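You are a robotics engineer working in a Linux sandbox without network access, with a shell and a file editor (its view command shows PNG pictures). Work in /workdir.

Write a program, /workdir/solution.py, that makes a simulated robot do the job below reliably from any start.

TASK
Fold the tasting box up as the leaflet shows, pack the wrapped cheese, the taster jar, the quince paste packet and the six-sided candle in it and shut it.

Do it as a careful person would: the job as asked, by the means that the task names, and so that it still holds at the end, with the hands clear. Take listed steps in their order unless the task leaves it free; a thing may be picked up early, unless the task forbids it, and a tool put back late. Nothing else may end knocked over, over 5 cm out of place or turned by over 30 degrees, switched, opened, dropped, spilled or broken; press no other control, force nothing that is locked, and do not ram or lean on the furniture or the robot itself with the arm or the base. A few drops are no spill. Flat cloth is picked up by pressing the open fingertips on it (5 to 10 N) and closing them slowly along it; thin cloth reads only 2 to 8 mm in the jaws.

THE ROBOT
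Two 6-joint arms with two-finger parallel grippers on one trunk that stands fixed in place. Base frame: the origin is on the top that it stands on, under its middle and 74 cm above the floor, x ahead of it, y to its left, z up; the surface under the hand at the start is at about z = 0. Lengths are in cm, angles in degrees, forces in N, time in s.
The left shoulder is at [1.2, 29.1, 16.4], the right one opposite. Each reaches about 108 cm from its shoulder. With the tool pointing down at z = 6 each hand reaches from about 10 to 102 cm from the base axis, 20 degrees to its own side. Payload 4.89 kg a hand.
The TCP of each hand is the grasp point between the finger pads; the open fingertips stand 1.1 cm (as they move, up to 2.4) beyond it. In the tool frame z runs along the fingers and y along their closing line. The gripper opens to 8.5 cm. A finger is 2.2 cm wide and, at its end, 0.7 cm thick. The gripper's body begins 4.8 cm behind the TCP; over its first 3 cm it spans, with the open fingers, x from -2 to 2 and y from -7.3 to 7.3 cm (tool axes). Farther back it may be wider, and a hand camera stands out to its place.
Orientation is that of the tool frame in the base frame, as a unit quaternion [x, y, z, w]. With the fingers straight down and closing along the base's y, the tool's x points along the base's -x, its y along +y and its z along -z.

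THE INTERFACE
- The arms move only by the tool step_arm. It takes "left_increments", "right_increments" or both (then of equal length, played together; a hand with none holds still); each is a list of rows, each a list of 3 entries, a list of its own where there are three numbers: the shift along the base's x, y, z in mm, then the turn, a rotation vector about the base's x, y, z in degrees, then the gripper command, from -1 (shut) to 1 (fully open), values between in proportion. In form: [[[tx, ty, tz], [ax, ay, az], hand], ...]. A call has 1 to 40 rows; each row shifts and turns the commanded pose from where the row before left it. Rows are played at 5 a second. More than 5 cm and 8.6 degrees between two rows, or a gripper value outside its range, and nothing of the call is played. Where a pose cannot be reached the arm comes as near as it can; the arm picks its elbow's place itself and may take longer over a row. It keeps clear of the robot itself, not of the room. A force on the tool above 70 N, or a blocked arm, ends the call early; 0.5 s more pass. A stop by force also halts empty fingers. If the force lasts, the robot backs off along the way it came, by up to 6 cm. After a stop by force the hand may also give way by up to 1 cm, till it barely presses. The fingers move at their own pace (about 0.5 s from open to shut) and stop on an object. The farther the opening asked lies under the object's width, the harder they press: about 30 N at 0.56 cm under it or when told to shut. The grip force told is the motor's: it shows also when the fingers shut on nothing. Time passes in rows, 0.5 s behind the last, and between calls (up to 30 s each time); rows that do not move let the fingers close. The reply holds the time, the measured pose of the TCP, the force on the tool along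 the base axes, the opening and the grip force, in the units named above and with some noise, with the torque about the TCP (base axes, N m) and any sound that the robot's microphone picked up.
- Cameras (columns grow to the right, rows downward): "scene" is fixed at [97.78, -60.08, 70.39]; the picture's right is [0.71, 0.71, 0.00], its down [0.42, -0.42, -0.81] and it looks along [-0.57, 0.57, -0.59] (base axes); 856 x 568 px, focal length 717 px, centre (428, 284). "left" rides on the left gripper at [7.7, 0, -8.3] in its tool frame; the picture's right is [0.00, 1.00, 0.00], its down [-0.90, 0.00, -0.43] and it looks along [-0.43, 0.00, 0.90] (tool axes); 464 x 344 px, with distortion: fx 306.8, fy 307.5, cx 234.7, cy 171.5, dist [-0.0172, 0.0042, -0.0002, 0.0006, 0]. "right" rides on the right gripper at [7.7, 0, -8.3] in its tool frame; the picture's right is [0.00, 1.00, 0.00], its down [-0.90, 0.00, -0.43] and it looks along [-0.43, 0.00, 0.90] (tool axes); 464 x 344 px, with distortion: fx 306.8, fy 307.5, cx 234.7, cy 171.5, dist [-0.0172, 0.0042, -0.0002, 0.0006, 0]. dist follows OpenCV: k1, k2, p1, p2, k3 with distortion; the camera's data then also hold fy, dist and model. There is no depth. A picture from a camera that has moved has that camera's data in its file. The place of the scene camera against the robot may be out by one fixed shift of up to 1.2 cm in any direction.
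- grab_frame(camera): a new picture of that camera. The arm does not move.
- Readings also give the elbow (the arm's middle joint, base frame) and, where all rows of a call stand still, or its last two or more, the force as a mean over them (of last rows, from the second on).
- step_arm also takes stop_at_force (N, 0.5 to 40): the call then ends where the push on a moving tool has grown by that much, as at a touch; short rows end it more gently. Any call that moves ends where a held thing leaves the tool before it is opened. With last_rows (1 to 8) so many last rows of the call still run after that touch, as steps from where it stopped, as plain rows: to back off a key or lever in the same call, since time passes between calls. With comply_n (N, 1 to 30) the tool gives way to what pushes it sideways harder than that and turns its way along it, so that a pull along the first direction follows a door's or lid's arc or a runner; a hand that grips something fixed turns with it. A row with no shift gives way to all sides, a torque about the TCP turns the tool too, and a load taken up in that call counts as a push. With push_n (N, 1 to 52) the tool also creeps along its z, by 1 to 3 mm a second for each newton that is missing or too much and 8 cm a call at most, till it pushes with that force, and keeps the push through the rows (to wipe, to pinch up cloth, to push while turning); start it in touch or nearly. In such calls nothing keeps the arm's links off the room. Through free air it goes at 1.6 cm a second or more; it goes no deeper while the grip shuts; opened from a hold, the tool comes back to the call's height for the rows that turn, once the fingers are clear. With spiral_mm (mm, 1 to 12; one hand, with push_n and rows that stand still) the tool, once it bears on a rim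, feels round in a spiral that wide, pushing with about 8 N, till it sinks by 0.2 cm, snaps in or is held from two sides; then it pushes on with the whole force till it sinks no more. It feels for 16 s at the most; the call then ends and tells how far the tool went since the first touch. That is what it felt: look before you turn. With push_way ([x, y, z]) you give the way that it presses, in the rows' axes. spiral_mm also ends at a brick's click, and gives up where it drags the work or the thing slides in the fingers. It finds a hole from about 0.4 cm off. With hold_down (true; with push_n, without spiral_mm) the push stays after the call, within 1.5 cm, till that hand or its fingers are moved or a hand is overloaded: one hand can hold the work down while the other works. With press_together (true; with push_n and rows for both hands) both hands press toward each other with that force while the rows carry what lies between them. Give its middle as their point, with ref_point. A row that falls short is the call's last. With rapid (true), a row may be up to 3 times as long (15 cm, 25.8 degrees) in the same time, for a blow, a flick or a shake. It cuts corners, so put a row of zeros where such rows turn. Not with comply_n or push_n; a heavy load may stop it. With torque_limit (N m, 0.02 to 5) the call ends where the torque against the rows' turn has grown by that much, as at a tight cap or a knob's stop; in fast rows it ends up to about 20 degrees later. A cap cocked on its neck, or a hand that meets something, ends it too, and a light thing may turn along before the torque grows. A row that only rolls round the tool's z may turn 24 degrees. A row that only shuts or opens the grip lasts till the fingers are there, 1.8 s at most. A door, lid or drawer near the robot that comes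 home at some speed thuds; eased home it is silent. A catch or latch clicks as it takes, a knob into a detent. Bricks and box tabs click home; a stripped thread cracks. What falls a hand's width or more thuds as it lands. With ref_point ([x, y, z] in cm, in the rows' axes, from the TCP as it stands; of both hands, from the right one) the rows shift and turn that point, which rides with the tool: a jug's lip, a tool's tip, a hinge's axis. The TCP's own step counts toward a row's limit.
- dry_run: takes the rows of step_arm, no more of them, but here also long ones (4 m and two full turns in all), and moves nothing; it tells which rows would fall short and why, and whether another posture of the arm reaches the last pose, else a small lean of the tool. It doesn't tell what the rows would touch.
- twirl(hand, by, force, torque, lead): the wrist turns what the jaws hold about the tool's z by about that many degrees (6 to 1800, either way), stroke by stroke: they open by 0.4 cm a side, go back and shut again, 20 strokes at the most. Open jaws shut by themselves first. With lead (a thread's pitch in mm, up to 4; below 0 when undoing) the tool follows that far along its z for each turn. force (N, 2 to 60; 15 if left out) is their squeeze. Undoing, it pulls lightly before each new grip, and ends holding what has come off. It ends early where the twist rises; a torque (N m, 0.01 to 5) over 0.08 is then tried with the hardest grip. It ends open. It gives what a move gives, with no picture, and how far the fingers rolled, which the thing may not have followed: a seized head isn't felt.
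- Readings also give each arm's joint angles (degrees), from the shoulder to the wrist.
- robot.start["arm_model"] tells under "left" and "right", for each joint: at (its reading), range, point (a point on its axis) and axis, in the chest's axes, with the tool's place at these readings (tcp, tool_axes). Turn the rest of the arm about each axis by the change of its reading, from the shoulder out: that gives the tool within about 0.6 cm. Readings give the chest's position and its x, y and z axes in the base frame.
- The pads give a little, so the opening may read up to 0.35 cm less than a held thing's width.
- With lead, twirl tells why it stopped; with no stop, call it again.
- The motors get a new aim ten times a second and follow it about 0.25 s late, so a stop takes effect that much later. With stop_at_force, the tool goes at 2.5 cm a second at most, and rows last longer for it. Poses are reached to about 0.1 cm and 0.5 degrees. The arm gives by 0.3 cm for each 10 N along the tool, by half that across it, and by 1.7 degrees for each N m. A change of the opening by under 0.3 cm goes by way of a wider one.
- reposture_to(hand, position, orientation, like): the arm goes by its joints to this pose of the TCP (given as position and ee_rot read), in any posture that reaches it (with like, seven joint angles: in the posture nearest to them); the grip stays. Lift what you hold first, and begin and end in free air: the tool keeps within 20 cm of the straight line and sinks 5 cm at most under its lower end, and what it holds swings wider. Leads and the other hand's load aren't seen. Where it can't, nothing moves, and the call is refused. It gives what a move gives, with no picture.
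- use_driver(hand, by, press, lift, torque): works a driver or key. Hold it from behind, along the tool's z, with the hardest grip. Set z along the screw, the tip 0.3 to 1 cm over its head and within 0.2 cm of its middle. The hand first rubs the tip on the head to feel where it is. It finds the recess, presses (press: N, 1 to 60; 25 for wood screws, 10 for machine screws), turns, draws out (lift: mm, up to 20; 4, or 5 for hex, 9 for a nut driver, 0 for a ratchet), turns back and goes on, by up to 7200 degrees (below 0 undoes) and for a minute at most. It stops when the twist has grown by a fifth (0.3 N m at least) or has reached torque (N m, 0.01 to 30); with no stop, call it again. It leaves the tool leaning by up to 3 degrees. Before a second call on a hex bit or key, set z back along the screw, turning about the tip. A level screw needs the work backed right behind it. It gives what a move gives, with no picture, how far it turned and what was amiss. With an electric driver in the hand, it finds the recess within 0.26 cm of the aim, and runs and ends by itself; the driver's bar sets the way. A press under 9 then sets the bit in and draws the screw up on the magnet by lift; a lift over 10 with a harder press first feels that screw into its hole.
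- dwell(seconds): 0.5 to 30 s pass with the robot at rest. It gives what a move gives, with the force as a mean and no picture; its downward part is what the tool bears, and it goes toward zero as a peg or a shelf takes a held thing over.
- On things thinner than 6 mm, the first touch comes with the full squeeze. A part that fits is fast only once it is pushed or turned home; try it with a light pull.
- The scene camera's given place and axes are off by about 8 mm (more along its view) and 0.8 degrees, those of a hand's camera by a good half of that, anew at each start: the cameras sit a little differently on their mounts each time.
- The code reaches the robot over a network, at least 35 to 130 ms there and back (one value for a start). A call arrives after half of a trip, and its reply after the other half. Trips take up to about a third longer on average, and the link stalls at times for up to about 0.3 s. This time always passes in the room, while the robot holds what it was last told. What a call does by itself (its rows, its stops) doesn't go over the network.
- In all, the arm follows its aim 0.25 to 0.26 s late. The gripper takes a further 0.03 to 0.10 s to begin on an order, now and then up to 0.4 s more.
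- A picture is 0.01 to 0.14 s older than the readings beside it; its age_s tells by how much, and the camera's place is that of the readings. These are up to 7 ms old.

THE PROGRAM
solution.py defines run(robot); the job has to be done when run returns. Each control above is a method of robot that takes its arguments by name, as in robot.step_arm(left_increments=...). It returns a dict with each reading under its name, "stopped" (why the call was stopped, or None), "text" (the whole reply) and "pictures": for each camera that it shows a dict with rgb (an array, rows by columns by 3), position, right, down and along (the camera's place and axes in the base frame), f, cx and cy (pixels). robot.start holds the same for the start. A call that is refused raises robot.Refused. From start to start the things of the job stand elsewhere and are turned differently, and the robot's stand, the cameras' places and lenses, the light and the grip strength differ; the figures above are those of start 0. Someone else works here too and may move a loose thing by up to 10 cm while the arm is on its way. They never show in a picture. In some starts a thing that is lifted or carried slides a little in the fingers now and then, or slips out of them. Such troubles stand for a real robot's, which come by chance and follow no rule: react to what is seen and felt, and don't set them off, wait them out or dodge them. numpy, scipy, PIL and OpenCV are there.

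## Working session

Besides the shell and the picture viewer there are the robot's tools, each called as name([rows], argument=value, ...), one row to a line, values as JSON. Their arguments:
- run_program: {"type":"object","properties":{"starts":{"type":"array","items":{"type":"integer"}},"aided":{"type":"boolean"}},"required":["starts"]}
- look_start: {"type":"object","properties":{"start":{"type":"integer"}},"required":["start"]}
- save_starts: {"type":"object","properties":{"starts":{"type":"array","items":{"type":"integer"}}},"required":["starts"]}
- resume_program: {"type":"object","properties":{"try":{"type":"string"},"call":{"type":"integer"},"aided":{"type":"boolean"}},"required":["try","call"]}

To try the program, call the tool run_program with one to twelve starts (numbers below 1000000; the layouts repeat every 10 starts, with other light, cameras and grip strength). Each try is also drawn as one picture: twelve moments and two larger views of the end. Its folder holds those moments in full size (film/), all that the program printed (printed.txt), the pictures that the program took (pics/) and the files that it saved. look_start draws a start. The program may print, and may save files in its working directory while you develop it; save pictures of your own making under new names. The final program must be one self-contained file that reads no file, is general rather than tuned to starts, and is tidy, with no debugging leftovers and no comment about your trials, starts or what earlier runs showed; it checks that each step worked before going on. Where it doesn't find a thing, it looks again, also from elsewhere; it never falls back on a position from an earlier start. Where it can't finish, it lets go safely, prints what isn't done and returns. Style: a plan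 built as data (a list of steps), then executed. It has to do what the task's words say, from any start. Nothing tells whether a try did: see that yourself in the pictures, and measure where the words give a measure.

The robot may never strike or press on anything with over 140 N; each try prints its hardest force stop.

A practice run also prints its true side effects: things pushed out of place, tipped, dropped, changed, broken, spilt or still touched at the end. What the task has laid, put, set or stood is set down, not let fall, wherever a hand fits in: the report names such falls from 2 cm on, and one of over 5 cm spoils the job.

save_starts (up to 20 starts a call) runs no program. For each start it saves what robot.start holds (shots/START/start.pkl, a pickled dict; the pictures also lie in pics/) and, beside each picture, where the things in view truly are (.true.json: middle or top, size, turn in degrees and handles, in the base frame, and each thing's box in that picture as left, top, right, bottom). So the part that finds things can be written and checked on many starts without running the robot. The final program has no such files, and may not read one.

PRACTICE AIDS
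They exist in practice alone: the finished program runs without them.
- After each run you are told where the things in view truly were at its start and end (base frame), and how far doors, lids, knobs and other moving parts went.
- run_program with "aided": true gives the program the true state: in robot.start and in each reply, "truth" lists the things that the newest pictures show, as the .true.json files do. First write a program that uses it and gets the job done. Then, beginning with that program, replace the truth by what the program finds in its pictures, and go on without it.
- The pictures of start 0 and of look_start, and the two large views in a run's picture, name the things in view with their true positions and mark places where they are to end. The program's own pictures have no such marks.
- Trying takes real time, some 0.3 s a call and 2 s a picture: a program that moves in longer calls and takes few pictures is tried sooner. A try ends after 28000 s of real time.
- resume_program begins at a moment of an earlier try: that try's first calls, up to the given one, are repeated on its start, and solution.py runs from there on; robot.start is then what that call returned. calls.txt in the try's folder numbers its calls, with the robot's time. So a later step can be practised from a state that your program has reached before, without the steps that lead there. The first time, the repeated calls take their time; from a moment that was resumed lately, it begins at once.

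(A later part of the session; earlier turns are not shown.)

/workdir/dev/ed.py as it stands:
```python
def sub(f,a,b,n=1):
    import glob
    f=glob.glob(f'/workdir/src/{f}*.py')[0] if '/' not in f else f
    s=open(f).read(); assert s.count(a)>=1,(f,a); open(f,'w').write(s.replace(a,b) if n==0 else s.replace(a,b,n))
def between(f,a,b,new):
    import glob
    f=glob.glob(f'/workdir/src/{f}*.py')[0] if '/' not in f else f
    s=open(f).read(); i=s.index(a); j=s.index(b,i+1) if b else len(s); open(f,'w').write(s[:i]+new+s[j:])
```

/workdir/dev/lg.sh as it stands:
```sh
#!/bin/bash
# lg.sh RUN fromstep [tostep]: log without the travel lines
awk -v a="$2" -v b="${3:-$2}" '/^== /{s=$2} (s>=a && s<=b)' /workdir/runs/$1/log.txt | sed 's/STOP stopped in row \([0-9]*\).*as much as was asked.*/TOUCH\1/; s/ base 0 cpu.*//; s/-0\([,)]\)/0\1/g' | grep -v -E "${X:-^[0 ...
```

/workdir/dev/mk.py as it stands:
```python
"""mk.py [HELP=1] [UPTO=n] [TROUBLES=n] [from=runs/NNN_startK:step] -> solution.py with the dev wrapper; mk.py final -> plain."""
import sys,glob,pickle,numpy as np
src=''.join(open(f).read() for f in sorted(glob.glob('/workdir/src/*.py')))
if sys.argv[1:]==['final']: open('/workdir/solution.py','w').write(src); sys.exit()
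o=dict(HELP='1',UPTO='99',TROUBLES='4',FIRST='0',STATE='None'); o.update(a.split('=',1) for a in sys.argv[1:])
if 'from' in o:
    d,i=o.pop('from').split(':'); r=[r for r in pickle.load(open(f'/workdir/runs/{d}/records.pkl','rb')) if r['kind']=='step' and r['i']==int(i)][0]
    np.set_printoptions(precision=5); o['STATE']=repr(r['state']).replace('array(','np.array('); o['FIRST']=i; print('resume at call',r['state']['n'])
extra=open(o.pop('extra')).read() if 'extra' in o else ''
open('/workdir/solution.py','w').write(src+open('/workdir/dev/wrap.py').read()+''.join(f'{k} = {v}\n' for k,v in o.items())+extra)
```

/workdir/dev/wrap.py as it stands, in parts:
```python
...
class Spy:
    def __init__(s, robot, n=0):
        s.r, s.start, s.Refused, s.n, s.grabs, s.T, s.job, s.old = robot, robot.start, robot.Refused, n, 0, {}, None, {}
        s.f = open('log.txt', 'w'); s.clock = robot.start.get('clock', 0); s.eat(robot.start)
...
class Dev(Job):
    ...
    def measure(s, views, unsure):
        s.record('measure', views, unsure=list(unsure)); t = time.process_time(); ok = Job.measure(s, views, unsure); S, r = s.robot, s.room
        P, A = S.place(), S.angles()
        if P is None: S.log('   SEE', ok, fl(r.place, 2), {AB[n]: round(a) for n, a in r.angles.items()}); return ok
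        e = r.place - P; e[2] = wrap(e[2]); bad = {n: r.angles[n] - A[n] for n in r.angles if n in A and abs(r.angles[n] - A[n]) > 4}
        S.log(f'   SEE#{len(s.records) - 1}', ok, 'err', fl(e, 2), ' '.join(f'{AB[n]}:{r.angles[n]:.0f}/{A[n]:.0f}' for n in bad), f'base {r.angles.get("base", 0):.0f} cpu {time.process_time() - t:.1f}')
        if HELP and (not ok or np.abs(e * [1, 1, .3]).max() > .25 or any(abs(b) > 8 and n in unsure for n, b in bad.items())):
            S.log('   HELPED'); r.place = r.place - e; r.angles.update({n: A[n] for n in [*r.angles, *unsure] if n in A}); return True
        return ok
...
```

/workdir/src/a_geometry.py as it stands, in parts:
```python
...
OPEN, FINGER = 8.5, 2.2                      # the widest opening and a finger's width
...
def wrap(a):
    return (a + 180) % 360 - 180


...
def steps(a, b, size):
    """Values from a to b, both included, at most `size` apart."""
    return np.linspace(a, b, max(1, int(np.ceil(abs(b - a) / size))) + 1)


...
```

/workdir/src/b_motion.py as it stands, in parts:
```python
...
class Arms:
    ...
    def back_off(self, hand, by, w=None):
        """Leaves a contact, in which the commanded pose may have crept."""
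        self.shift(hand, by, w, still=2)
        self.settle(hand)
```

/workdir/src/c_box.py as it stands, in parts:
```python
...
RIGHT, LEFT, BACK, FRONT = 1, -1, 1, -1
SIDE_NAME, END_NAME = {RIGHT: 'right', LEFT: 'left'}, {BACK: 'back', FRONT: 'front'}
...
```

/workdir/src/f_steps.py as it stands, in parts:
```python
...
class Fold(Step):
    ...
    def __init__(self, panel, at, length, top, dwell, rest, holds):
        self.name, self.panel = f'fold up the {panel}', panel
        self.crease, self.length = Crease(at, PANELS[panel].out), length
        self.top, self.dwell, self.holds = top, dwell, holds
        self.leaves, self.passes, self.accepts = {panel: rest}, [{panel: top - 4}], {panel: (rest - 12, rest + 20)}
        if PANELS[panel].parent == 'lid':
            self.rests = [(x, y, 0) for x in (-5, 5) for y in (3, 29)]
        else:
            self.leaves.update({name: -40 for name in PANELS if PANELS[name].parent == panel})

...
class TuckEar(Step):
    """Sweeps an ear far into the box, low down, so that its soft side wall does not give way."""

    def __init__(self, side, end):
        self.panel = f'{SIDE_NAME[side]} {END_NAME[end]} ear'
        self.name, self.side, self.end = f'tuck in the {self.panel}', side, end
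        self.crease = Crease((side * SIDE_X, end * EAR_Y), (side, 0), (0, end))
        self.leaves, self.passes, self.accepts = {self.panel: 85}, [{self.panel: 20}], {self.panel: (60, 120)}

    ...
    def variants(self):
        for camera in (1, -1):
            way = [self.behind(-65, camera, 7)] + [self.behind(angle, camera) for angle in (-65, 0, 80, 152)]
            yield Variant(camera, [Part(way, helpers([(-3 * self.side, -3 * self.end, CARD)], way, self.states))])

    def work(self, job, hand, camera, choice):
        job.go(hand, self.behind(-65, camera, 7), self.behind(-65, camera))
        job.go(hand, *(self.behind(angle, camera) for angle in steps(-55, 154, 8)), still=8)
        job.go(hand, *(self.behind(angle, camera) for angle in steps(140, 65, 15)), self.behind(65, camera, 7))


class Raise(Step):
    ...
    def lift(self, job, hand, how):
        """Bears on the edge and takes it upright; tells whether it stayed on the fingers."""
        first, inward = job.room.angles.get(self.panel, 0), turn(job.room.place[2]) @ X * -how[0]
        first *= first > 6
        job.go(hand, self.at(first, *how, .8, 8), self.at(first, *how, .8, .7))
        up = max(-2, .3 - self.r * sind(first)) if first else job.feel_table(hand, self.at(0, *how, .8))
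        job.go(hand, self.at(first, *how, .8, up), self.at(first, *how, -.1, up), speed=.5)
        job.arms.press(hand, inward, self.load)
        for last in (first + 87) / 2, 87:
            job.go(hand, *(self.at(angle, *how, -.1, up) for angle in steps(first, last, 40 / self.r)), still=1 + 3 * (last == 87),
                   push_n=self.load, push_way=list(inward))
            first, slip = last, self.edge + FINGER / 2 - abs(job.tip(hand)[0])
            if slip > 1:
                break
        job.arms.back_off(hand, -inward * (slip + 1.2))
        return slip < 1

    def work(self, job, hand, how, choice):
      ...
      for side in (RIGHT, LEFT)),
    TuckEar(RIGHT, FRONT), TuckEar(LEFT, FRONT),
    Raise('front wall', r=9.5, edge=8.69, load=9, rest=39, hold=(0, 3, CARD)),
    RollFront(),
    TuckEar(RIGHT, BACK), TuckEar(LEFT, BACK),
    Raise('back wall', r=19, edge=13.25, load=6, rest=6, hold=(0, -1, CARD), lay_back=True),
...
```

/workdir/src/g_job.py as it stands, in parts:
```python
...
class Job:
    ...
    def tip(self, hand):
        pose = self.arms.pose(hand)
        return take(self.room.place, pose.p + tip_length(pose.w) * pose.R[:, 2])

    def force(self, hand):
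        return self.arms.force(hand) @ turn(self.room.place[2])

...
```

```bash
cd /workdir && X='^[0-9]+ [0-9]+s (travel|back_off|hold_down|touch<hold|press<hold|feel_t|touch<feel|bear_on).*' bash dev/lg.sh 046_start5 8 16 | sed 's/cheese=.*jar=.*//; s/ base . cpu.*//; s/[lr]F([^)]*) //' | cut -c1-150
```

```text
== 8 raise the back wall at call 259
   CHOICE right (1, 1) 1.6 cpu 0
   SEE#1 True err (-0.06,-0.23,0.44) 
   SEE#2 True err (0.11,-0.06,0.36) 
271 468s lift<work R9 tip(15.14,28.82,0.78) w0.01 F(1,0,0) |   
275 474s lift<work R4 tip(14.32,28.78,0.06) w0.01 F(0,0,-1) |   
276 476s press<lift R6 tip(14.25,28.81,0.04) w0.01 F(4,-1,1) |   
277 481s lift<work R23 tip(14.24,23.48,13.10) w0.01 F(4,1,0) | bw=31 lid=14 rs=90 rw=5 rbe=86 ls=89 lbe=84 at=(44.3,1.3,-56.1)  
278 487s lift<work R26 tip(11.21,10.60,18.96) w0.01 F(0,-1,0) | bw=8 lid=-3 rw=1 rbe=84 lw=1 lbe=82  
   SEE#3 True err (0.09,0.02,-0.12) 
283 492s lift<work R11 tip(15.25,28.48,3.30) w0.01 F(0,0,0) |   
284 494s lift<work R9 tip(14.41,28.56,0.61) w0.01 F(0,0,-1) |   
285 496s press<lift R6 tip(14.23,28.54,0.61) w0.01 F(5,3,0) |   
286 500s lift<work R21 tip(14.29,22.56,12.01) w0.01 F(5,2,2) | bw=40 lid=8 rw=2 rbe=86 lbe=86 at=(44.3,1.3,-55.6)  
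287 506s lift<work R24 tip(13.29,10.62,16.93) w0.01 F(-1,1,0) | iw=88 bw=6 lid=-4 rw=1 rbe=84 lbe=82 at=(44.3,1.4,-55.6)  
   SEE#4 True err (0.18,0.08,0.06) 
292 510s lift<work R11 tip(15.11,28.78,2.77) w0.01 F(1,0,0) | at=(44.3,1.4,-55.5)  
293 513s lift<work R9 tip(14.34,28.69,0.33) w0.01 F(0,0,-1) |   
294 515s press<lift R6 tip(14.25,28.75,0.32) w0.01 F(5,2,0) |   
295 520s lift<work R22 tip(14.25,22.82,12.07) w0.01 F(5,2,1) | bw=40 lid=5 rbe=86 lbe=86 at=(44.3,1.4,-55.2)  
296 525s lift<work R25 tip(13.63,10.71,17.10) w0.01 F(0,0,0) | bw=6 lid=-4 rbe=84 lbe=82 at=(44.2,1.4,-55.0)  
298 532s work R24 tip(9.64,28.78,0.35) w0.01 F(0,0,0) | bw=3 lid=-3 rw=0  
299 533s work R3 tip(9.72,28.81,6.25) w0.01 F(1,0,0) | bw=4  
   SEE#5 True err (0.12,-0.03,0.07) 
== 9 fold up the right wing at call 305
   SEE#7 True err (0.11,-0.11,-0.05) 
312 551s stroke<slide L4 tip(9.47,-0.09,3.44) w2.42 F(1,0,0) |   
313 553s pinch<stroke L5 tip(9.14,-0.13,3.43) w0.27 F(-1,0,-1) | at=(44.4,1.2,-54.9)  
314 559s stroke<slide L29 tip(9.12,-0.10,3.47) w0.27 F(0,0,1) | at=(42.4,-10.8,-32.6)  
315 561s stroke<slide L3 tip(9.12,-0.10,3.47) w2.40 F(-1,0,0) |   
   SEE#8 True err (0.12,-0.02,0.12) 
   CHOICE right 1 4.0 cpu 3
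   SEE#9 True err (0.12,0.05,0.10) rw:9/-0
   HELPED
   SEE#10 True err (0.09,0.08,-0.34) rw:9/0
   HELPED
332 580s work R8 tip(15.07,25.06,0.71) w0.01 F(0,-1,-1) |   
339 591s work R10 tip(13.97,25.08,1.92) w0.01 F(15,1,1) | rw=25 at=(42.3,-10.7,-32.4)  
340 593s work R4 tip(15.10,25.02,-0.09) w0.01 F(0,0,0) | rw=6  
341 594s work R5 tip(14.30,25.01,0.08) w0.01 F(11,2,1) | rw=8  
342 603s work R40 tip(6.56,25.11,1.39) w0.01 F(2,3,3) | rw=162  
343 604s work R1 tip(6.56,25.10,1.38) w0.01 F(1,1,3) |   
344 605s work R4 tip(6.46,25.07,1.06) w0.01 F(1,1,3) | rw=168  
345 609s work R16 tip(14.32,24.99,8.08) w0.01 F(-1,0,1) | rw=92  
   SEE#11 True err (0.13,0.05,0.02) 
== 10 fold up the left wing at call 351
   CHOICE left 1 4.0 cpu 0
   SEE#13 True err (0.21,0.06,-0.06) 
   SEE#14 True err (0.16,0.04,-0.15) 
363 632s work L9 tip(-14.86,25.13,0.71) w0.00 F(0,0,1) |   
367 639s work L10 tip(-13.92,25.17,1.67) w0.00 F(-17,1,0) | lw=22  
368 641s work L4 tip(-14.85,25.15,-0.01) w0.00 F(0,1,1) | lw=5  
369 642s work L5 tip(-14.24,25.12,0.03) w0.00 F(-14,-2,6) |   
370 651s work L40 tip(-6.36,25.12,1.17) w0.00 F(-3,-2,2) | lw=165 at=(42.3,-10.7,-32.3)  
371 652s work L1 tip(-6.36,25.12,1.17) w0.00 F(-2,0,3) |   
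372 653s work L4 tip(-6.28,25.11,0.98) w0.00 F(-2,-1,3) | lw=168  
373 657s work L16 tip(-14.34,25.16,8.01) w0.00 F(0,0,0) | lw=94 at=(42.3,-10.7,-32.4)  
   SEE#15 True err (0.15,-0.02,-0.05) 
== 11 fold up the flap at call 379
   CHOICE right 1 3.6 cpu 0
   SEE#17 True err (0.10,-0.01,0.18) 
   SEE#18 True err (0.00,0.25,0.02) lw:101/94 flap:-18/0
   HELPED
391 680s work R7 tip(-0.03,39.54,0.76) w0.01 F(-1,0,0) | at=(42.2,-10.8,-32.5)  
395 688s work R10 tip(-0.08,38.36,2.04) w0.01 F(-1,13,1) | flap=27  
396 690s work R4 tip(-0.06,39.52,0.00) w0.01 F(1,0,3) | flap=8  
397 691s work R5 tip(-0.11,38.75,0.02) w0.01 F(0,11,1) |   
398 698s work R29 tip(0.11,33.61,3.08) w0.01 F(1,3,0) | flap=106 at=(42.2,-10.8,-32.2)  
399 700s work R10 tip(0.20,38.79,7.98) w0.01 F(0,0,0) | flap=54  
   SEE#19 True err (0.16,0.06,0.18) flap:42/54 base -1 cpu 0.2
   HELPED
== 12 pack the cheese at call 405
   CHOICE left [ 3.7 -3.7 45. ] 4.0 cpu 0
   THING#21 cheese True err (0.00,-0.10,-2.00)
408 712s carry<pack R5 tip(22.59,-9.44,5.35) w7.22 F(-1,-1,-1) | at=(42.2,-10.7,-32.2)  
409 715s carry<pack R9 tip(22.56,-9.44,1.25) w7.22 F(0,0,-1) |   
410 716s carry<pack R5 tip(22.55,-9.45,0.77) w5.16 F(0,-1,1) |   
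411 718s carry<pack R4 tip(22.56,-9.44,8.77) w5.16 F(1,0,0) | at=(42.1,-10.8,-32.0) cheese=(56.3,-30.7,9.4,122.0)  
413 722s carry<pack R4 tip(3.63,-3.72,2.65) w5.16 F(1,0,-1) | at=(42.1,-10.8,-32.2) cheese=(43.2,-15.8,3.3,135.0)  
414 724s touch<carry R11 tip(3.62,-3.74,1.08) w5.16 F(0,0,0) | cheese=(43.2,-15.8,1.7,135.0) TOUCH9
415 726s carry<pack R4 tip(3.62,-3.74,1.33) w6.28 F(0,0,0) | cheese=(43.2,-15.8,1.7,134.0)  
   SEE#22 True err (-0.02,-0.04,0.06) 
== 13 pack the jar at call 420
   CHOICE left [  3.7   3.7 -45. ] 4.0 cpu 0
   THING#24 jar True err (-0.10,0.00,-6.00)
423 735s carry<pack R5 tip(4.34,-23.85,5.44) w6.85 F(0,0,0) |   
424 737s carry<pack R9 tip(4.33,-23.82,1.39) w6.85 F(1,-1,-1) |   
425 739s carry<pack R5 tip(4.33,-23.82,0.96) w4.80 F(1,1,1) |   
426 741s carry<pack R4 tip(4.34,-23.88,8.91) w4.80 F(0,0,-1) | jar=(33.1,-33.3,9.5,-99.0)  
428 745s carry<pack R4 tip(3.81,3.66,2.62) w4.80 F(0,0,-1) | jar=(47.3,-9.7,3.2,-57.0)  
429 747s touch<carry R11 tip(3.82,3.64,1.28) w4.80 F(0,0,1) | jar=(47.3,-9.7,1.9,-57.0) TOUCH9
430 749s carry<pack R4 tip(3.80,3.57,1.45) w5.76 F(-1,0,0) |   
   SEE#25 True err (0.06,-0.02,0.04) 
== 14 pack the quince paste at call 435
   CHOICE left [-3.7  3.7 45. ] 4.0 cpu 0
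   THING#27 quince paste True err (0.10,-0.10,-1.00)
439 760s carry<pack R5 tip(-10.29,-15.14,5.42) w6.47 F(-1,0,0) |   
440 762s carry<pack R9 tip(-10.29,-15.09,1.32) w6.47 F(0,1,1) | at=(42.1,-10.8,-32.2)  
441 764s carry<pack R5 tip(-10.29,-15.09,0.93) w4.40 F(1,0,0) | quince paste=(25.3,-18.1,1.2,-149.0)  
442 765s carry<pack R4 tip(-10.39,-15.13,8.91) w4.40 F(-1,2,0) | at=(42.1,-10.7,-32.1) quince paste=(25.3,-18.1,9.2,-149.0)  
444 770s carry<pack R4 tip(-3.63,3.70,2.71) w4.40 F(1,1,-2) | quince paste=(41.1,-5.7,3.0,-76.0)  
445 772s touch<carry R11 tip(-3.62,3.63,1.25) w4.40 F(1,-1,0) | quince paste=(41.0,-5.8,1.5,-76.0) TOUCH9
446 774s carry<pack R4 tip(-3.62,3.63,1.42) w5.40 F(0,0,0) |   
   SEE#28 True err (0.02,0.01,-0.24) 
== 15 pack the candle at call 451
   CHOICE left [ -3.7  -3.7 -45. ] 4.0 cpu 0
   THING#30 candle True err (-0.10,0.00,0.00)
454 788s carry<pack R5 tip(31.85,-23.97,5.29) w6.30 F(0,0,0) | at=(42.1,-10.8,-32.0)  
455 790s carry<pack R9 tip(31.86,-23.90,1.23) w6.30 F(1,0,0) |   
456 792s carry<pack R5 tip(31.85,-23.90,0.86) w4.21 F(0,1,0) | candle=(56.5,-48.1,1.3,87.0)  
457 794s carry<pack R4 tip(31.81,-23.98,8.86) w4.21 F(1,0,0) | candle=(56.5,-48.1,9.3,87.0)  
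459 800s carry<pack R4 tip(-3.63,-3.59,2.61) w4.21 F(0,-1,0) | candle=(37.3,-11.9,3.1,163.0)  
460 802s touch<carry R11 tip(-3.67,-3.71,1.17) w4.21 F(-1,-1,0) | candle=(37.2,-11.9,1.6,163.0) TOUCH9
461 804s carry<pack R4 tip(-3.67,-3.71,1.35) w5.35 F(0,0,0) | candle=(37.2,-11.9,1.6,162.0)  
   SEE#31 True err (-0.05,-0.05,-0.25) 
== 16 lift the lid at call 466
   SEE#33 True err (0.08,-0.05,0.01) 
473 834s stroke<slide L4 tip(9.30,-0.13,3.42) w2.38 F(0,0,0) |   
474 836s pinch<stroke L5 tip(9.13,-0.10,3.41) w0.29 F(0,0,0) | wt=91 at=(42.3,-10.9,-32.1) 
475 842s stroke<slide L29 tip(9.17,-0.10,3.41) w0.29 F(0,0,0) | bw=5 at=(42.3,-16.7,-32.2) 
476 843s stroke<slide L3 tip(9.18,-0.12,3.43) w2.39 F(0,1,0) |   
   SEE#34 True err (0.17,-0.05,0.27) 
   CHOICE right (-1, 0) 2.2 cpu 16
   SEE#35 True err (0.24,0.24,0.29) 
487 861s work R5 tip(-8.72,25.89,3.54) w2.99 F(0,0,0) |   
488 863s pinch<work R5 tip(-8.61,25.94,3.48) w0.28 F(0,1,0) | lw=90 at=(42.3,-16.7,-31.8) cheese=(43.3,-21.7,1.7,135.0)  
489 870s work R28 tip(-8.75,20.98,12.93) w0.28 F(-1,0,-3) | bw=37 lid=-1 rbe=86 lbe=85 at=(42.0,-17.5,-32.1) tilt=2 
490 871s work R3 tip(-8.74,20.97,12.99) w2.98 F(0,0,0) | bw=4 lid=-3 rbe=84 lbe=82 tilt=0 
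491 872s work R3 tip(-8.81,20.93,19.04) w2.98 F(0,-1,0) |   
   SEE#36 True err (0.03,-0.03,0.08) 
   CHOICE right (-1, 180) 3.0 cpu 0
   SEE#37 True err (0.16,-0.10,0.37) 
501 886s work R6 tip(-8.61,25.78,2.81) w2.98 F(-1,0,0) |   
502 888s pinch<work R5 tip(-8.70,25.73,2.75) w0.30 F(0,-1,1) | at=(42.1,-17.5,-31.9) 
503 894s work R29 tip(-8.72,20.83,12.90) w0.31 F(1,0,-2) | bw=38 lid=-1 rs=89 rbe=85 lbe=85 at=(41.8,-18.5,-31.1) tilt=3 
504 895s work R3 tip(-8.71,20.81,12.95) w2.99 F(0,0,-1) | bw=5 lid=-3 rbe=84 lbe=82 at=(41.8,-18.4,-31.2) tilt=0 
505 897s work R3 tip(-8.70,20.80,19.01) w2.99 F(0,-1,0) |   
   SEE#38 True err (0.12,-0.06,0.11) 
LEFT 3
```

```bash
cd /workdir && cat > /tmp/p.py <<'EOF'
exec(open('dev/ed.py').read())
sub('f_','''    def __init__(self, side, end):
        self.panel = f'{SIDE_NAME[side]} {END_NAME[end]} ear'
        self.name, self.side, self.end = f'tuck in the {self.panel}', side, end
''','''    def __init__(self, side, end, top, rest):
        self.panel = f'{SIDE_NAME[side]} {END_NAME[end]} ear'
        self.name, self.side, self.end, self.top = f'tuck in the {self.panel}', side, end, top
''')
sub('f_',"{self.panel: 85}, [{self.panel: 20}]","{self.panel: rest}, [{self.panel: 20}]")
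sub('f_',"for angle in (-65, 0, 80, 152)]","for angle in (-65, 0, 80, self.top)]")
sub('f_',"for angle in steps(-55, 154, 8)), still=8)","for angle in steps(-55, self.top, 8)), still=8)")
sub('f_',"    TuckEar(RIGHT, FRONT), TuckEar(LEFT, FRONT),","    *(TuckEar(side, FRONT, top=154, rest=84) for side in (RIGHT, LEFT)),")
sub('f_',"    TuckEar(RIGHT, BACK), TuckEar(LEFT, BACK),","    *(TuckEar(side, BACK, top=170, rest=93) for side in (RIGHT, LEFT)),")
sub('f_',"{panel: (rest - 12, rest + 20)}","{panel: (rest - 22, rest + 25)}")
sub('f_',"""            first, slip = last, self.edge + FINGER / 2 - abs(job.tip(hand)[0])
            if slip > 1:
                break
        job.arms.back_off(hand, -inward * (slip + 1.2))
        return slip < 1
""","""            first, held = last, job.arms.force(hand) @ inward < -self.load / 3
            if not held:
                break
        job.arms.back_off(hand, inward * (abs(job.tip(hand)[0]) - self.edge - FINGER / 2 - 1.2))
        return held
""")
sub('f_',"still=1 + 3 * (last == 87),","still=3,")
sub('dev/wrap.py',"any(abs(b) > 8 and","any(abs(b) > 20 and")
sub('dev/wrap.py',".max() > .25 or",".max() > .35 or")
EOF
python3 /tmp/p.py; python3 dev/mk.py from=044_start5:6 UPTO=19
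```

```text
resume at call 193
```

resume_program(try="044_start5", call=193, aided=true)

```text
start 5: the program ran to its end; ended at 864 s after 299 calls; force stops 0; side effects: none; picture: runs/047_start5/film.png
truly, at the start (base frame, cm): tasting box middle [48.5, -5.1, 0.2], turned 3.0 degrees; wrapped cheese middle [56.2, -30.7, 1.4], turned 122.0 degrees; tasting box inside top [48.5, -4.9, 0.3], turned 3.0 degrees; taster jar middle [33.1, -33.2, 1.6], turned -99.0 degrees; quince paste packet middle [25.3, -18.0, 1.2], turned -149.0 degrees; six-sided candle middle [61.3, 30.1, 1.3], turned 149.0 degrees; tasting box right front ear middle [61.0, -16.6, 0.2], turned to -0.0 degrees (shut 90.0, open 0.0); tasting box inner wall middle [49.6, -23.3, 0.2], turned to -0.0 degrees (shut 90.0, open 0.0); tasting box wall top middle [49.4, -20.4, 0.2], turned to -0.0 degrees (shut 90.0, open 0.0); tasting box front wall middle [49.2, -17.4, 0.2], turned to -0.0 degrees (shut 90.0, open 0.0); tasting box right lid wing middle [57.8, 20.0, 0.2], turned to 0.0 degrees (shut 90.0, open 0.0); tasting box lid middle [47.1, 19.0, 0.2], turned to 0.0 degrees (shut 90.0, open 0.0); tasting box right back ear middle [59.6, 7.8, 0.2], turned to 0.0 degrees (shut 90.0, open 0.0); tasting box back wall middle [47.8, 7.2, 0.2], turned to -0.0 degrees (shut 90.0, open 0.0); tasting box right side middle [60.3, -4.4, 0.2], turned to 0.0 degrees (shut 90.0, open 0.0); tasting box lid flap middle [46.4, 30.3, 0.2], turned to 0.0 degrees (shut 90.0, open 0.0)
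truly, at the end (base frame, cm): tasting box middle [35.6, -15.4, 0.2], turned -32.0 degrees; wrapped cheese middle [36.8, -20.3, 1.7], turned 134.0 degrees; tasting box inside top [35.7, -15.3, 0.3], turned -32.0 degrees; taster jar middle [40.9, -14.3, 1.9], turned -57.0 degrees; quince paste packet middle [34.6, -10.4, 1.5], turned -78.0 degrees; six-sided candle middle [30.7, -16.8, 1.6], turned 163.0 degrees; tasting box right lid wing middle [56.0, 0.5, 3.3], turned to 89.6 degrees (shut 90.0, open 0.0); tasting box right back ear middle [45.8, -11.0, 2.8], turned to 92.7 degrees (shut 90.0, open 0.0); tasting box lid middle [48.5, 5.0, 1.2], turned to -2.5 degrees (shut 90.0, open 0.0); tasting box lid flap middle [54.0, 13.7, 3.5], turned to 54.5 degrees (shut 90.0, open 0.0); tasting box back wall middle [42.2, -5.0, 0.4], turned to 5.6 degrees (shut 90.0, open 0.0); tasting box left lid wing middle [41.2, 9.8, 3.3], turned to 88.4 degrees (shut 90.0, open 0.0); tasting box left back ear middle [35.4, -4.3, 2.7], turned to 90.8 degrees (shut 90.0, open 0.0); tasting box right side middle [43.4, -20.3, 2.8], turned to 89.6 degrees (shut 90.0, open 0.0); tasting box left side middle [27.9, -10.6, 2.8], turned to 91.3 degrees (shut 90.0, open 0.0); tasting box wall top middle [30.6, -23.3, 5.4], turned to 91.6 degrees (shut 90.0, open 0.0)
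truly, parts that move: tasting box right front ear turns from 90 (shut) to 0 (open) degrees: -0 at the start, -0 to 97.6 on the way, 89.6 at the end; tasting box inner wall turns from 90 (shut) to 0 (open) degrees: -0 at the start, -0 to 109.2 on the way, 87.7 at the end; tasting box wall top turns from 90 (shut) to 0 (open) degrees: -0 at the start, -0 to 97.8 on the way, 91.6 at the end; tasting box front wall turns from 90 (shut) to 0 (open) degrees: -0 at the start, -0 to 90.7 on the way, 89.5 at the end; tasting box right lid wing turns from 90 (shut) to 0 (open) degrees: 0 at the start, -0.2 to 167 on the way, 89.6 at the end; tasting box lid turns from 90 (shut) to 0 (open) degrees: 0 at the start, -3.9 to 0.2 on the way, -2.5 at the end; tasting box right back ear turns from 90 (shut) to 0 (open) degrees: 0 at the start, -42 to 170.3 on the way, 92.7 at the end; tasting box back wall turns from 90 (shut) to 0 (open) degrees: -0 at the start, -1 to 77.1 on the way, 5.6 at the end
lift the lid: it did not stay
lift the lid: it did not stay
left 3 clock 863.3
```

```bash
cd /workdir && grep -E "^== |bw=|rbe=|lbe=|RETREAT" runs/047_start5/log.txt | sed 's/cheese=.*//; s/[lr]F([^)]*) //' | cut -c1-150 | head -50
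```

```text
== 6 tuck in the right back ear at call 193
194 344s travel<make_way L21 tip(-14.32,26.82,53.29) w0.00 F(1,-0,1) | fw=90 wt=92 iw=87 rs=90 rbe=-42 rfe=90 ls=90 lbe=-42 lfe=90 at=(48.5,-4.9,3.3) 
232 417s work R38 tip(7.10,5.16,1.37) w0.01 F(1,0,0) | rs=91 rbe=170  
233 420s work R10 tip(5.80,12.09,8.30) w0.01 F(0,0,-0) | rbe=93  
== 7 tuck in the left back ear at call 239
251 438s work L8 tip(-13.39,9.89,1.32) w0.00 F(0,0,-0) | lbe=-41  
252 446s work L38 tip(-6.83,5.24,1.28) w0.00 F(1,-1,0) | ls=91 lbe=168  
253 449s work L10 tip(-5.53,12.18,8.28) w0.00 F(-0,-0,0) | lbe=91  
== 8 raise the back wall at call 259
277 482s lift<work R25 tip(14.31,23.42,13.11) w0.01 F(5,2,1) | bw=33 rw=3 at=(46.3,-4.7,-56.1)  
278 487s lift<work R25 tip(14.23,10.62,19.06) w0.01 F(7,1,1) | bw=77 at=(46.3,-4.7,-55.9)  
279 488s back_off<lift R3 tip(15.59,10.60,19.01) w0.01 F(-1,0,-0) | bw=9 lid=-4 rw=1  
281 495s work R3 tip(9.91,28.61,6.30) w0.01 F(-0,-0,-0) | bw=4  
== 9 fold up the right wing at call 287
328 579s back_off<let_go L5 tip(-3.78,20.99,5.26) w0.00 F(-1,-0,-0) | bw=3 lid=-2 at=(40.2,-7.9,-33.0) tilt=0  
== 10 fold up the left wing at call 332
339 596s touch<hold_down R13 tip(3.71,21.19,0.54) w0.01 F(0,-1,2) | bw=4 lid=0 at=(40.3,-7.9,-32.7) tilt=3 STOP stopped in row 9 (right hand): the for
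356 629s back_off<let_go R5 tip(3.51,20.78,5.22) w0.01 F(0,-1,0) | bw=3 lid=-2 at=(40.2,-8.0,-32.7) tilt=0  
== 11 fold up the flap at call 360
383 674s back_off<let_go L5 tip(-0.05,21.03,5.75) w0.00 F(0,1,0) | bw=2 lid=-1 at=(40.1,-7.9,-32.7) tilt=0  
== 12 pack the cheese at call 387
== 13 pack the jar at call 403
== 14 pack the quince paste at call 418
== 15 pack the candle at call 433
== 16 lift the lid at call 448
456 800s pinch<stroke L5 tip(9.09,-0.14,3.36) w0.27 F(0,-1,0) | bw=3 rs=90 at=(40.5,-8.2,-32.4) 
457 806s stroke<slide L29 tip(9.17,-0.08,3.38) w0.32 F(-0,1,-1) | bw=4 at=(36.4,-14.1,-32.8) 
471 833s work R28 tip(-8.52,20.73,13.11) w0.31 F(0,-1,-1) | bw=38 lid=0 lw=88 at=(36.2,-14.8,-31.7) tilt=2 
472 835s work R3 tip(-8.65,20.61,13.16) w2.98 F(0,-0,-0) | bw=5 lid=-2 flap=54 at=(36.3,-14.8,-31.9) tilt=0 
485 858s work R28 tip(8.61,20.94,12.93) w0.25 F(-1,-0,-2) | bw=38 lid=-1 at=(35.6,-15.4,-32.5) tilt=2 
486 859s work R3 tip(8.69,20.85,12.98) w3.00 F(-0,-0,-0) | bw=6 lid=-2 at=(35.6,-15.4,-32.3) tilt=0 
```

```bash
cd /workdir && cat dev/e25.py dev/e26.py dev/e27.py dev/e28.py | cut -c1-260; for r in 030 031 032 033 034; do echo == $r; grep -h "bw=" runs/${r}_start5/printed.txt | sed 's/.* 2.0 //' | cut -c1-100 | tail -12; done
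```

```text
def run(robot):
    x=X(robot); x.g['left']=-.3; x.grab('scene'); x.grab('left'); x.angles(); x.fr=x.frame(); c,B=x.fr
    free(x,'right',3); Q=B@tool([0,sind(40),-cosd(40)],x=[-1,0,0]); S=lambda y,z:(c+B@[0,y,z]-2.38*Q[:,2],Q,-1)
    x.go(right=[S(-12,4),S(-10.3,2.5)],hold=1)
    def P(tb,tl,a=15,n=.7):
        al=np.interp(tb+tl,[40,90,180],[70,45,30]); R=lean(x,al,[-1,0,0]); return (lidpt(x,tb,tl,a,n)-2.38*R[:,2],R,-1)
    p=P(30,5,15,3); x.go(left=[(x.cmd['left'][0]+[0,5,5],x.cmd['left'][1]),(p[0]+[0,14,12],p[1],-1),(p[0]+[0,12,0],p[1],-1),p],hold=1); x.show(); x.angles()
    way=[(35,7),(50,7),(70,7),(88,9),(89,25),(89,40),(89,55),(89,65),(89,72)]
    for a,b in zip(way,way[1:]):
        x.go(left=[P(*(np.array(a)+(np.array(b)-a)*t)) for t in (.25,.5,.75,1)],hold=1); x.show(str(b)); x.angles()
        if b[1] in (25,55,72): x.grab('scene')
def run(robot):
    x=X(robot); x.grab('scene'); x.angles(); x.fr=x.frame(); c,B=x.fr
    def P(tb,tl,a=15,n=.4):
        al=np.interp(tb+tl,[40,90,180],[70,45,30]); R=lean(x,al,[-1,0,0]); return (lidpt(x,tb,tl,a,n)-2.38*R[:,2],R,-1)
    Q=lean(x,-55,[-1,0,0]); S=lambda tl,ph,s,n=.5:(flappt(x,89,tl,ph,s,n)-2.38*Q[:,2],Q,-1)
    x.shift('right',B@[0,-9,0]); x.go(left=[P(89,68)],hold=1); x.angles()
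    p=S(68,45,3,2); x.go(right=[(p[0]+B@[0,-8,0],Q),p],hold=1); x.angles()
    for ph in (60,80,100):
        x.go(right=[S(68,ph-10,3),S(68,ph,3)],hold=1); x.show(f'flap {ph}'); x.angles()
    x.grab('scene')
    for tl in (72,76,79,81):
        x.go(left=[P(89,tl)],right=[S(tl,100,np.interp(tl,[72,81],[3,2]))],hold=2,mm=5); x.show(f'tuck {tl}'); x.angles()
    x.grab('scene'); x.shift('right',B@[0,-8,3],hold=1); x.angles()
    for tl in (85,88,91):
        x.go(left=[P(89,tl)],hold=2,mm=5); x.show(f'shut {tl}'); x.angles()
    x.grab('scene'); x.shift('left',[0,0,10],mm=10,hold=5); x.angles(); x.last=robot.dwell(seconds=10); x.note(x.last); x.grab('scene'); x.angles()
def run(robot):
    x=X(robot); x.grab('scene'); x.angles(); x.fr=x.frame(); c,B=x.fr
    Q=lean(x,-55,[-1,0,0]); S=lambda tl,ph,s,n=.5:(flappt(x,89,tl,ph,s,n)-2.38*Q[:,2],Q,-1)
    x.shift('right',B@[0,-9,0]); x.shift('left',B@[0,16,6],hold=2); x.angles()
    x.go(left=[vblock(x,40,7)],hold=2); x.angles(); x.go(left=[vblock(x,40,0)],hold=2,mm=10); x.angles()
    x.go(left=[vblock(x,t) for t in (50,60,68)],hold=2); x.show(); x.angles()
    p=S(68,45,3,2); x.go(right=[(p[0]+B@[0,-8,0],Q),p],hold=1); x.angles()
    for ph in (60,80,100):
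        x.go(right=[S(68,ph-10,3),S(68,ph,3)],hold=1); x.show(f'flap {ph}'); x.angles()
    x.grab('scene')
    for tl in (72,76,79,81):
        x.go(left=[vblock(x,tl)],right=[S(tl,100,np.interp(tl,[72,81],[3,2]))],hold=2,mm=5); x.show(f'tuck {tl}'); x.angles()
    x.grab('scene'); x.shift('right',B@[0,-8,3],hold=1); x.angles()
    for tl in (85,88,91,93):
        x.go(left=[vblock(x,tl)],hold=2,mm=5); x.show(f'shut {tl}'); x.angles()
    x.grab('scene'); x.shift('left',B@[0,4,10],mm=10,hold=5); x.angles(); x.last=robot.dwell(seconds=10); x.note(x.last); x.grab('scene'); x.angles()
def run(robot):
    x=X(robot); x.grab('scene'); x.angles(); x.fr=x.frame(); c,B=x.fr
    Q=lean(x,-55,[-1,0,0]); S=lambda y,z:(c+B@[0,y,z]-2.38*Q[:,2],Q,-1)
    x.shift('right',B@[0,-9,0]); x.shift('left',B@[0,16,6],hold=2); x.angles()
    x.go(left=[vblock(x,40,7)],hold=2); x.angles(); x.go(left=[vblock(x,40,0)],hold=2,mm=10); x.angles()
    x.go(left=[vblock(x,t,-.1) for t in (50,60,68)],hold=2); x.show(); x.angles()
    x.go(right=[S(-19,13),S(-11.5,12.5)],hold=1); x.angles()
    for y,z in ((-9.8,10.5),(-8.3,9.5),(-7.4,9.3)):
        x.go(right=[S(y,z)],hold=2); x.show(f'flap {y}'); x.angles()
    x.grab('scene')
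    for tl,y,z in ((72,-7.6,8.3),(76,-7.9,7.3),(79,-8.2,6.8),(81,-8.4,6.6)):
        x.go(left=[vblock(x,tl,-.1)],right=[S(y,z)],hold=2,mm=5); x.show(f'tuck {tl}'); x.angles()
    x.grab('scene'); x.shift('right',B@[0,-8,3],hold=1); x.angles()
    for tl in (85,88,91,93):
        x.go(left=[vblock(x,tl,-.1)],hold=2,mm=5); x.show(f'shut {tl}'); x.angles()
    x.grab('scene'); x.shift('left',B@[0,4,10],mm=10,hold=5); x.shift('left',B@[0,2,3],mm=10,hold=5); x.angles(); x.last=robot.dwell(seconds=10); x.note(x.last); x.grab('scene'); x.angles()
== 030
== 031
   47.4 -3.2 3.0 0 lbe=85 rbe=85 llw=90 bw=32
   47.4 -3.2 3.0 0 lid=9 bw=49
   47.4 -3.2 3.0 0 lid=13 bw=66
   47.4 -3.2 3.0 0 lid=16 bw=82
   47.4 -3.2 3.0 0 lid=22 bw=90
   47.5 -3.0 3.0 0 lf=24 lid=74 lbe=89 rbe=89 bw=86
== 032
   47.5 -3.2 3.0 0 fw=90 wt=90 iw=89 lid=61 lf=49 llw=90 rlw=90 ls=89 rs=89 bw=90 lbe=90 rbe=90
   47.4 -3.1 3.0 0 lid=71 lf=67 bw=87 lbe=89 rbe=89
   47.4 -2.7 3.0 0 lid=73 lf=76 bw=85
   47.4 -2.6 3.0 0 lid=76 bw=86
   47.4 -2.5 3.0 0 lid=82 lf=67 bw=87
   47.4 -2.5 3.0 0 lid=86 lf=52 bw=88 lbe=90 rbe=90
   47.4 -2.5 3.0 0 lid=88 lf=36 bw=89
   47.4 -2.5 3.0 0 fw=90 lid=64 lf=32 bw=84 lbe=89 rbe=89
== 033
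   47.5 -3.2 3.0 0 fw=90 wt=90 iw=89 lid=61 lf=49 llw=90 rlw=90 ls=89 rs=89 bw=90
   47.5 -3.2 3.0 0 lid=35 bw=58 lbe=87 rbe=87
   47.5 -3.2 3.0 0 bw=60
   47.5 -3.2 3.0 0 lid=43 bw=89 lbe=90 rbe=90
   47.5 -3.2 3.0 0 lid=68 bw=90
   47.5 -3.2 3.0 0 lid=71 lf=67 bw=88
   47.5 -3.2 3.0 0 lid=72 lf=86 bw=86 lbe=89 rbe=89
   47.5 -3.2 3.0 0 lid=79 lf=85 bw=87
   47.5 -3.3 3.0 0 lid=82 lf=56 bw=89 lbe=90 rbe=90
   47.5 -3.3 3.0 0 lid=84 lf=55 bw=90
== 034
   47.5 -3.2 3.0 0 fw=90 wt=90 iw=89 lid=61 lf=49 llw=90 rlw=90 ls=89 rs=89 bw=90
   47.5 -3.2 3.0 0 lid=35 bw=58 lbe=87 rbe=87
   47.5 -3.2 3.0 0 lid=36 bw=60
   47.5 -3.2 3.0 0 lid=42 bw=90 lbe=90 rbe=90
   47.4 -3.3 3.0 0 lid=71 lf=92 bw=88
   47.5 -3.3 3.0 0 lid=72 lf=112 bw=87 lbe=89 rbe=89
   47.5 -3.3 3.0 0 lid=78 lf=111 bw=88 lbe=90 rbe=90
   47.5 -3.3 3.0 0 lid=79 lf=107 bw=89
   47.5 -3.3 3.0 0 lid=81 lf=102 bw=88
   47.5 -3.3 3.0 0 lid=82 lf=94 bw=89
   47.5 -3.3 3.0 0 lid=85 bw=90
   47.5 -3.3 3.0 0 lid=88 bw=89
```

```bash
cd /workdir && head -5 runs/031_start5/printed.txt | cut -c1-220; cat dev/e24.py | cut -c1-240; tail -22 runs/030_start5/printed.txt | cut -c1-160; sed -n '/== 16/,$p' runs/047_start5/log.txt | grep -A6 "pinch<work" | cut -c1-160 | head -8; cat dev/mock1.py | head -80
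```

```text
   47.4 -3.2 3.0 0 fw=90 iw=89 wt=90 ls=89 rs=89 rlw=90 lf=49 lid=7 lbe=86 rbe=86
 t=435.0 l: [45.9  27.16  9.78] e[ 0.1  -0.08  0.02] F[-0.5 -0.1 -1.3] w0.02 r: [ 48.   -14.95   4.39] e[-0.02  0.06  0.07] F[ 0.3 -1.1 -0.1] w0.01
   47.4 -3.2 3.0 0 lbe=85 rbe=85 llw=90 bw=32
(50, 7) t=437.0 l: [46.08 20.68 17.54] e[-0.07  0.01 -0.  ] F[-0.5  0.   0.4] w0.02 r: [ 48.   -14.94   4.39] e[-0.02  0.07  0.07] F[0.3 0.1 0. ] w0.01
   47.4 -3.2 3.0 0 lid=9 bw=49
def run(robot):
    x=X(robot); x.grab('scene'); free(x,'right',6); away(x,'right'); x.grab('scene'); x.grab('right')
    pack(x,'left','six-sided candle',[3.8,3.8],4.3); away(x,'left')
    pack(x,'right','wrapped cheese',[3.8,-3.8],5.2); away(x,'right'); x.grab('right'); x.grab('scene')
    pack(x,'right','taster jar',[-3.8,3.8],4.8)
    pack(x,'right','quince paste packet',[-3.6,-3.6],4.4); x.grab('right'); x.grab('scene')
    hold(x,'right',[0,-9.5,5.7],[0,sind(55),-cosd(55)],[-1,0,0],f=15); x.angles(); x.fr=x.frame()
    def P(tb,tl,al,g,up=0):
        R=lean(x,al,[0,-cosd(al),sind(al)]); return (lidpt(x,tb,tl,11,-2.8,8.7)-(1.4+up)*R[:,2],R,g)
    x.go(left=[P(0,0,50,-.3,10),P(0,0,50,-.3)],hold=1); x.go(left=[P(0,0,50,-1)],hold=3); x.show('pinch')
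    for t0,t1 in ((0,30),(30,60),(60,90)):
        x.go(left=[P(t,0,50-t*.9,-1) for t in range(t0+5,t1+1,5)],hold=1); x.show(f'up {t1}'); x.angles()
    x.grab('scene')
    x.go(left=[P(90,t,-31-t*.3,-1) for t in range(5,31,5)],hold=1); x.show('lid 30'); x.angles(); x.grab('scene')
    x.go(left=[P(90-t*35,30-t*20,-40+t*45,-1) for t in np.linspace(0,1,9)],hold=1); x.show('back'); x.angles()
    x.go(left=[P(55,10,5,-.3)],hold=3); x.go(left=[P(55,10,5,-.3,12)],hold=1); x.angles(); x.grab('scene')
six-sided candle t=335.0 l: [61.31 30.16  3.03] e[0.01 0.06 0.33] F[-2.3 -0.3  7. ] w4.2
set t=342.8 l: [50.99 -0.48  3.31] e[0. 0. 0.] F[-0.1 -0.2  0.7] w4.2
wrapped cheese t=354.9 r: [ 56.22 -30.7    2.57] e[0.02 0.   0.02] F[-1.3  0.5  2.8] w5.15
set t=360.7 r: [51.23 -8.2   2.88] e[0. 0. 0.] F[ 0.1 -0.3  0.7] w5.15
taster jar t=371.0 r: [ 33.13 -33.16   2.75] e[0.03 0.04 0.13] F[-0.4  0.5  3.1] w4.76
set t=378.5 r: [43.42 -0.86  3.02] e[0. 0. 0.] F[-0.3  0.1 -0.1] w4.76
quince paste packet t=387.9 r: [ 26.99 -20.87   3.01] e[-0.11  0.03  0.33] F[-1.5 -1.4  6.3] w4.42
set t=393.3 r: [43.71 -8.2   3.32] e[0. 0. 0.] F[ 0.8 -0.7  0.5] w4.42
held t=405.2 r: [ 47.76 -15.94   2.55] e[ 0.06  0.   -2.72] F[ 0.1 -0.3  0. ] w0.0
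   47.3 -3.9 2.0 0 lf=55 llw=90 rlw=92 lbe=85 rbe=85 ls=89 rs=89 iw=89 wt=90 fw=90 lfe=90
pinch t=411.4 l: [55.08 23.42  3.9 ] e[0.03 0.01 0.05] F[ 0.  -1.5  0.8] w0.29 r: [ 47.8  -15.94   1.89] e[ 0.1   0.   -3.38] F[-1.1 -0.8 13.7] w0.0
up 30 t=413.4 l: [55.39 19.48 12.1 ] e[0.19 0.18 0.09] F[ 0.5  6.3 -1.3] w0.3 r: [ 47.8  -15.95   1.89] e[ 0.1  -0.01 -3.38] F[-0.9 -1.9 13.9] w0.0
   47.4 -4.0 2.0 1 rlw=90
up 60 t=415.4 l: [55.51 11.74 17.14] e[0.05 0.07 0.08] F[ 1.8  5.2 -1.4] w0.29 r: [ 47.8  -15.95   1.89] e[ 0.1  -0.01 -3.38] F[-1.5 -0.1 13.3] w0.0
   47.3 -4.0 2.0 0 lid=-10 rbe=88
up 90 t=417.4 l: [55.89  2.62 17.85] e[0.11 0.09 0.2 ] F[3.  5.8 1.6] w0.31 r: [ 47.8  -15.95   1.89] e[ 0.1  -0.01 -3.38] F[-1.3  0.  14. ] w0.0
   47.4 -4.0 1.0 0 lid=-3 rbe=90
lid 30 t=419.5 l: [56.05 -2.66 15.05] e[0.08 0.11 0.4 ] F[3.8 6.2 5.9] w0.31 r: [ 47.8  -15.96   1.89] e[ 0.1  -0.02 -3.38] F[-0.2 -0.8 14.6] w0.0
   47.4 -4.0 1.0 0 lid=26 lf=50 rbe=91
back t=422.1 l: [55.44 11.27 17.07] e[-0.03 -0.05  0.03] F[ 0.5 -1.5  0.2] w0.27 r: [ 47.8  -15.95   1.89] e[ 0.1  -0.01 -3.38] F[-1.  -2.1 14. ] w0.0
   47.4 -3.2 3.0 0 lid=19 lf=48 rlw=91 rbe=87
   47.4 -3.2 3.0 0 lid=7 lf=49 rlw=90 lbe=86 rbe=86
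470 827s pinch<work R5 tip(-8.65,25.71,3.04) w0.26 F(-1,1,-1) | lw=90 cheese=(37.5,-19.1,1.7,134.0) jar=(41.6,-13.2,1.9,-58.0) quince paste=(35.4,-9.2,1.5,-79.0
471 833s work R28 tip(-8.52,20.73,13.11) w0.31 F(0,-1,-1) | bw=38 lid=0 lw=88 at=(36.2,-14.8,-31.7) tilt=2 cheese=(37.4,-19.8,2.0,135.0)tilt2 jar=(41.4,-13.7,2.
472 835s work R3 tip(-8.65,20.61,13.16) w2.98 F(0,-0,-0) | bw=5 lid=-2 flap=54 at=(36.3,-14.8,-31.9) tilt=0 cheese=(37.5,-19.7,1.7,134.0) jar=(41.5,-13.7,1.9,-5
473 836s work R3 tip(-8.66,20.52,19.06) w2.98 F(-1,1,-0) |   
474 838s travel<let_go R5 tip(-8.61,20.60,29.04) w2.98 F(-0,0,1) |   
475 840s travel<let_go L8 tip(-41.36,19.26,66.56) w2.40 F(-0,0,0) |   
   SEE#45 True err (0.14,-0.07,0.14)  base 1 cpu 0.3
--
"""Kinematic dry run of src/*.py with an oracle in place of the cameras."""
import sys,pickle,json,glob,time,os
os.environ['OMP_NUM_THREADS']=os.environ['OPENBLAS_NUM_THREADS']='1'
exec(compile(''.join(open(f).read() for f in sorted(glob.glob('/workdir/src/*.py'))),'/tmp/all.py','exec'))
open('/tmp/all.py','w').write(''.join(open(f).read() for f in sorted(glob.glob('/workdir/src/*.py'))))
np.set_printoptions(precision=1,suppress=True,linewidth=200)
L=pickle.load(open('/workdir/dev/layouts.pkl','rb'))
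for k,c in {0:(17.7,1.6,88),1:(16.2,-2.5,92),9:(17.9,1.4,89),2:(-16,8,90),3:(-26,14,90),4:(-21,11,90),6:(-21,14,90),7:(-21,13,90)}.items(): L[k]['leaflet']=np.array(c,float)
for k in (5,8): L[k]['leaflet']=np.array([*put(L[k]['leaflet'],[0,9.65,0])[:2],L[k]['leaflet'][2]])
L[6]['leaflet']=np.array([-17.4,9.3,95])
class Mock:
    class Refused(Exception): pass
    def __init__(s,k):
        s.start=pickle.load(open(f'/workdir/shots/{k}/start.pkl','rb')); s.s={a:b for a,b in s.start.items() if a!='pictures'}; s.s['text']=''; s.job=None; s.worst={}; s.calls=0
    def step_arm(s,**kw):
        s.s=dict(s.s,stopped=None,text=''); n=set(); s.calls+=1; P={}
        for h in HANDS:
            rows=kw.get(h+'_increments'); P[h]=[]
            if rows is None: continue
            n.add(len(rows)); json.dumps(rows); total=np.zeros(3)
            if 'stop_at_force' in kw and kw['stop_at_force']<5.5: rows=rows[:max(1,len(rows)*55//100)]; s.s['stopped']=f'row {len(rows)} as much as was asked'
            for d,a,g in rows:
                assert np.linalg.norm(d)<=50 and np.linalg.norm(a)<=8.6 and -1<=g<=1,(d,a,g)
                total+=d
                s.s[h+'_position']=list(np.array(s.s[h+'_position'])+np.array(d)/10); r=Rotation.from_rotvec(a,degrees=True)*Rotation.from_quat(s.s[h+'_ee_rot']); s.s[h+'_ee_rot']=list(r.as_quat()); s.s[h+'_grip_width']=4.25*(g+1)
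                P[h].append(Pose(np.array(s.s[h+'_position']),r.as_matrix(),4.25*(g+1)))
        assert len(n)==1 and 1<=max(n)<=40; s.s['clock']+=.2*max(n)+.65
        if 'push_n' in kw: s.s['text']='heard: click'
        B={}
        for h in HANDS:
            p=P[h] or [Pose(np.array(s.s[h+'_position']),Rotation.from_quat(s.s[h+'_ee_rot']).as_matrix(),s.s[h+'_grip_width'])]
            r=Room(); r.fence=(-99,99); B[h],c=r.clear_at(h,p,leaflet_slabs(s.leaflet))
            if P[h]: s.note('room '+h,c.min())
        s.note('arms',apart(B['left'],B['right']).min()+.5)
        return s.s
    def note(s,what,v):
        if not v>.3 and v<s.worst.get(what,9): s.worst[what]=round(float(v),1)
class Stop(BaseException): pass
class Dry(Job):
    def look(s,*c): return []
    def survey(s):
        s.arms.play({hand: [s.above(hand, moved(s.arms.aim[hand], -s.arms.aim[hand].p[2] * UP), (45, 40, 35))] for hand in HANDS})
        s.look_round((90, 20, -50, -125, -175))
        r=s.room; d=L[s.k]; r.set_table(*d['table']); r.leaflet,r.place,r.things=d['leaflet'],d['place'].copy(),dict(d['things'])
        for hand, (y, side) in product(HANDS, ((-8, 80), (22, -80))):
            point = put(r.place, y * Y); home = SHOULDER * MIRROR[hand] - point
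            s.look_at(hand, point, np.degrees(np.arctan2(home[1], home[0])) + side)
    def travel(s,hand,goal):
        t=time.time(); ok=Job.travel(s,hand,goal)
        if not ok and os.environ.get('V'): print('       no route',hand,joints(hand,*s.arms.pose(hand)[:2]),joints(hand,*goal[:2]),'other',joints(other(hand),*s.arms.pose(other(hand))[:2]),s.arms.pose(other(hand)).p,s.arms.pose(hand).p,s.clear_at(hand,[s.arms.pose(hand)],s.balls_of(other(hand))),'->',goal.p,s.clear_at(hand,[goal]),s.clear_at(hand,[goal],s.balls_of(other(hand))),round(time.time()-t,1))
        return ok
    def retreat(s): raise Stop()
    def measure(s,*a): return True
    def find_thing(s,*a): return True
    def bear_on(s,hand,pose,inward,load): s.go(hand,pose); return .4
    def force(s,h): return np.array([5*np.sign(s.tip(h)[0]),0,0])
    def pinch(s,h,w): s.arms.shift(h,0,0)
    def check_held(s,*a): pass
    def stroke(s,goal):
        a=s.room.place; Job.stroke(s,goal); print('     stroke',a,'->',s.room.place,'goal',goal)
    def park(s,name,*a):
        b=s.room.things[name]; Job.park(s,name,*a); print('     park',name,b,'->',s.room.things[name])
    def arrange(s,*a):
        c=Job.arrange(s,*a); s.c=c; return c
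    def do(s,coming):
        t=time.time(); s.n=0; ok=Job.do(s,coming); print(f'  {coming[0].name[:26]:26} {s.c.hand} {s.c.score:.1f} t={s.arms.last["clock"]:.0f} cpu {time.time()-t:.0f}',s.robot.worst or '',flush=True); s.robot.worst={}; return ok
if __name__=='__main__':
    t=time.time(); angles={}
    for step in PLAN: step.prepare(angles); angles=step.after
    print('prepare',round(time.time()-t,1),[[len(p.helps or ()) for v in s.options for p in v.parts] for s in PLAN])
    for k in map(int,sys.argv[1:]):
        print('==',k); r=Mock(k); r.leaflet=L[k]['leaflet']; j=Dry(r); j.k=k; j.survey(); print('survey',round(r.s['clock']),r.worst); r.worst={}; coming=list(PLAN)
        try:
            while coming and j.do(coming): del coming[0]
        except (Trouble,Stop) as e: print('TROUBLE',e)
        print('left',len(coming),'calls',r.calls)
```

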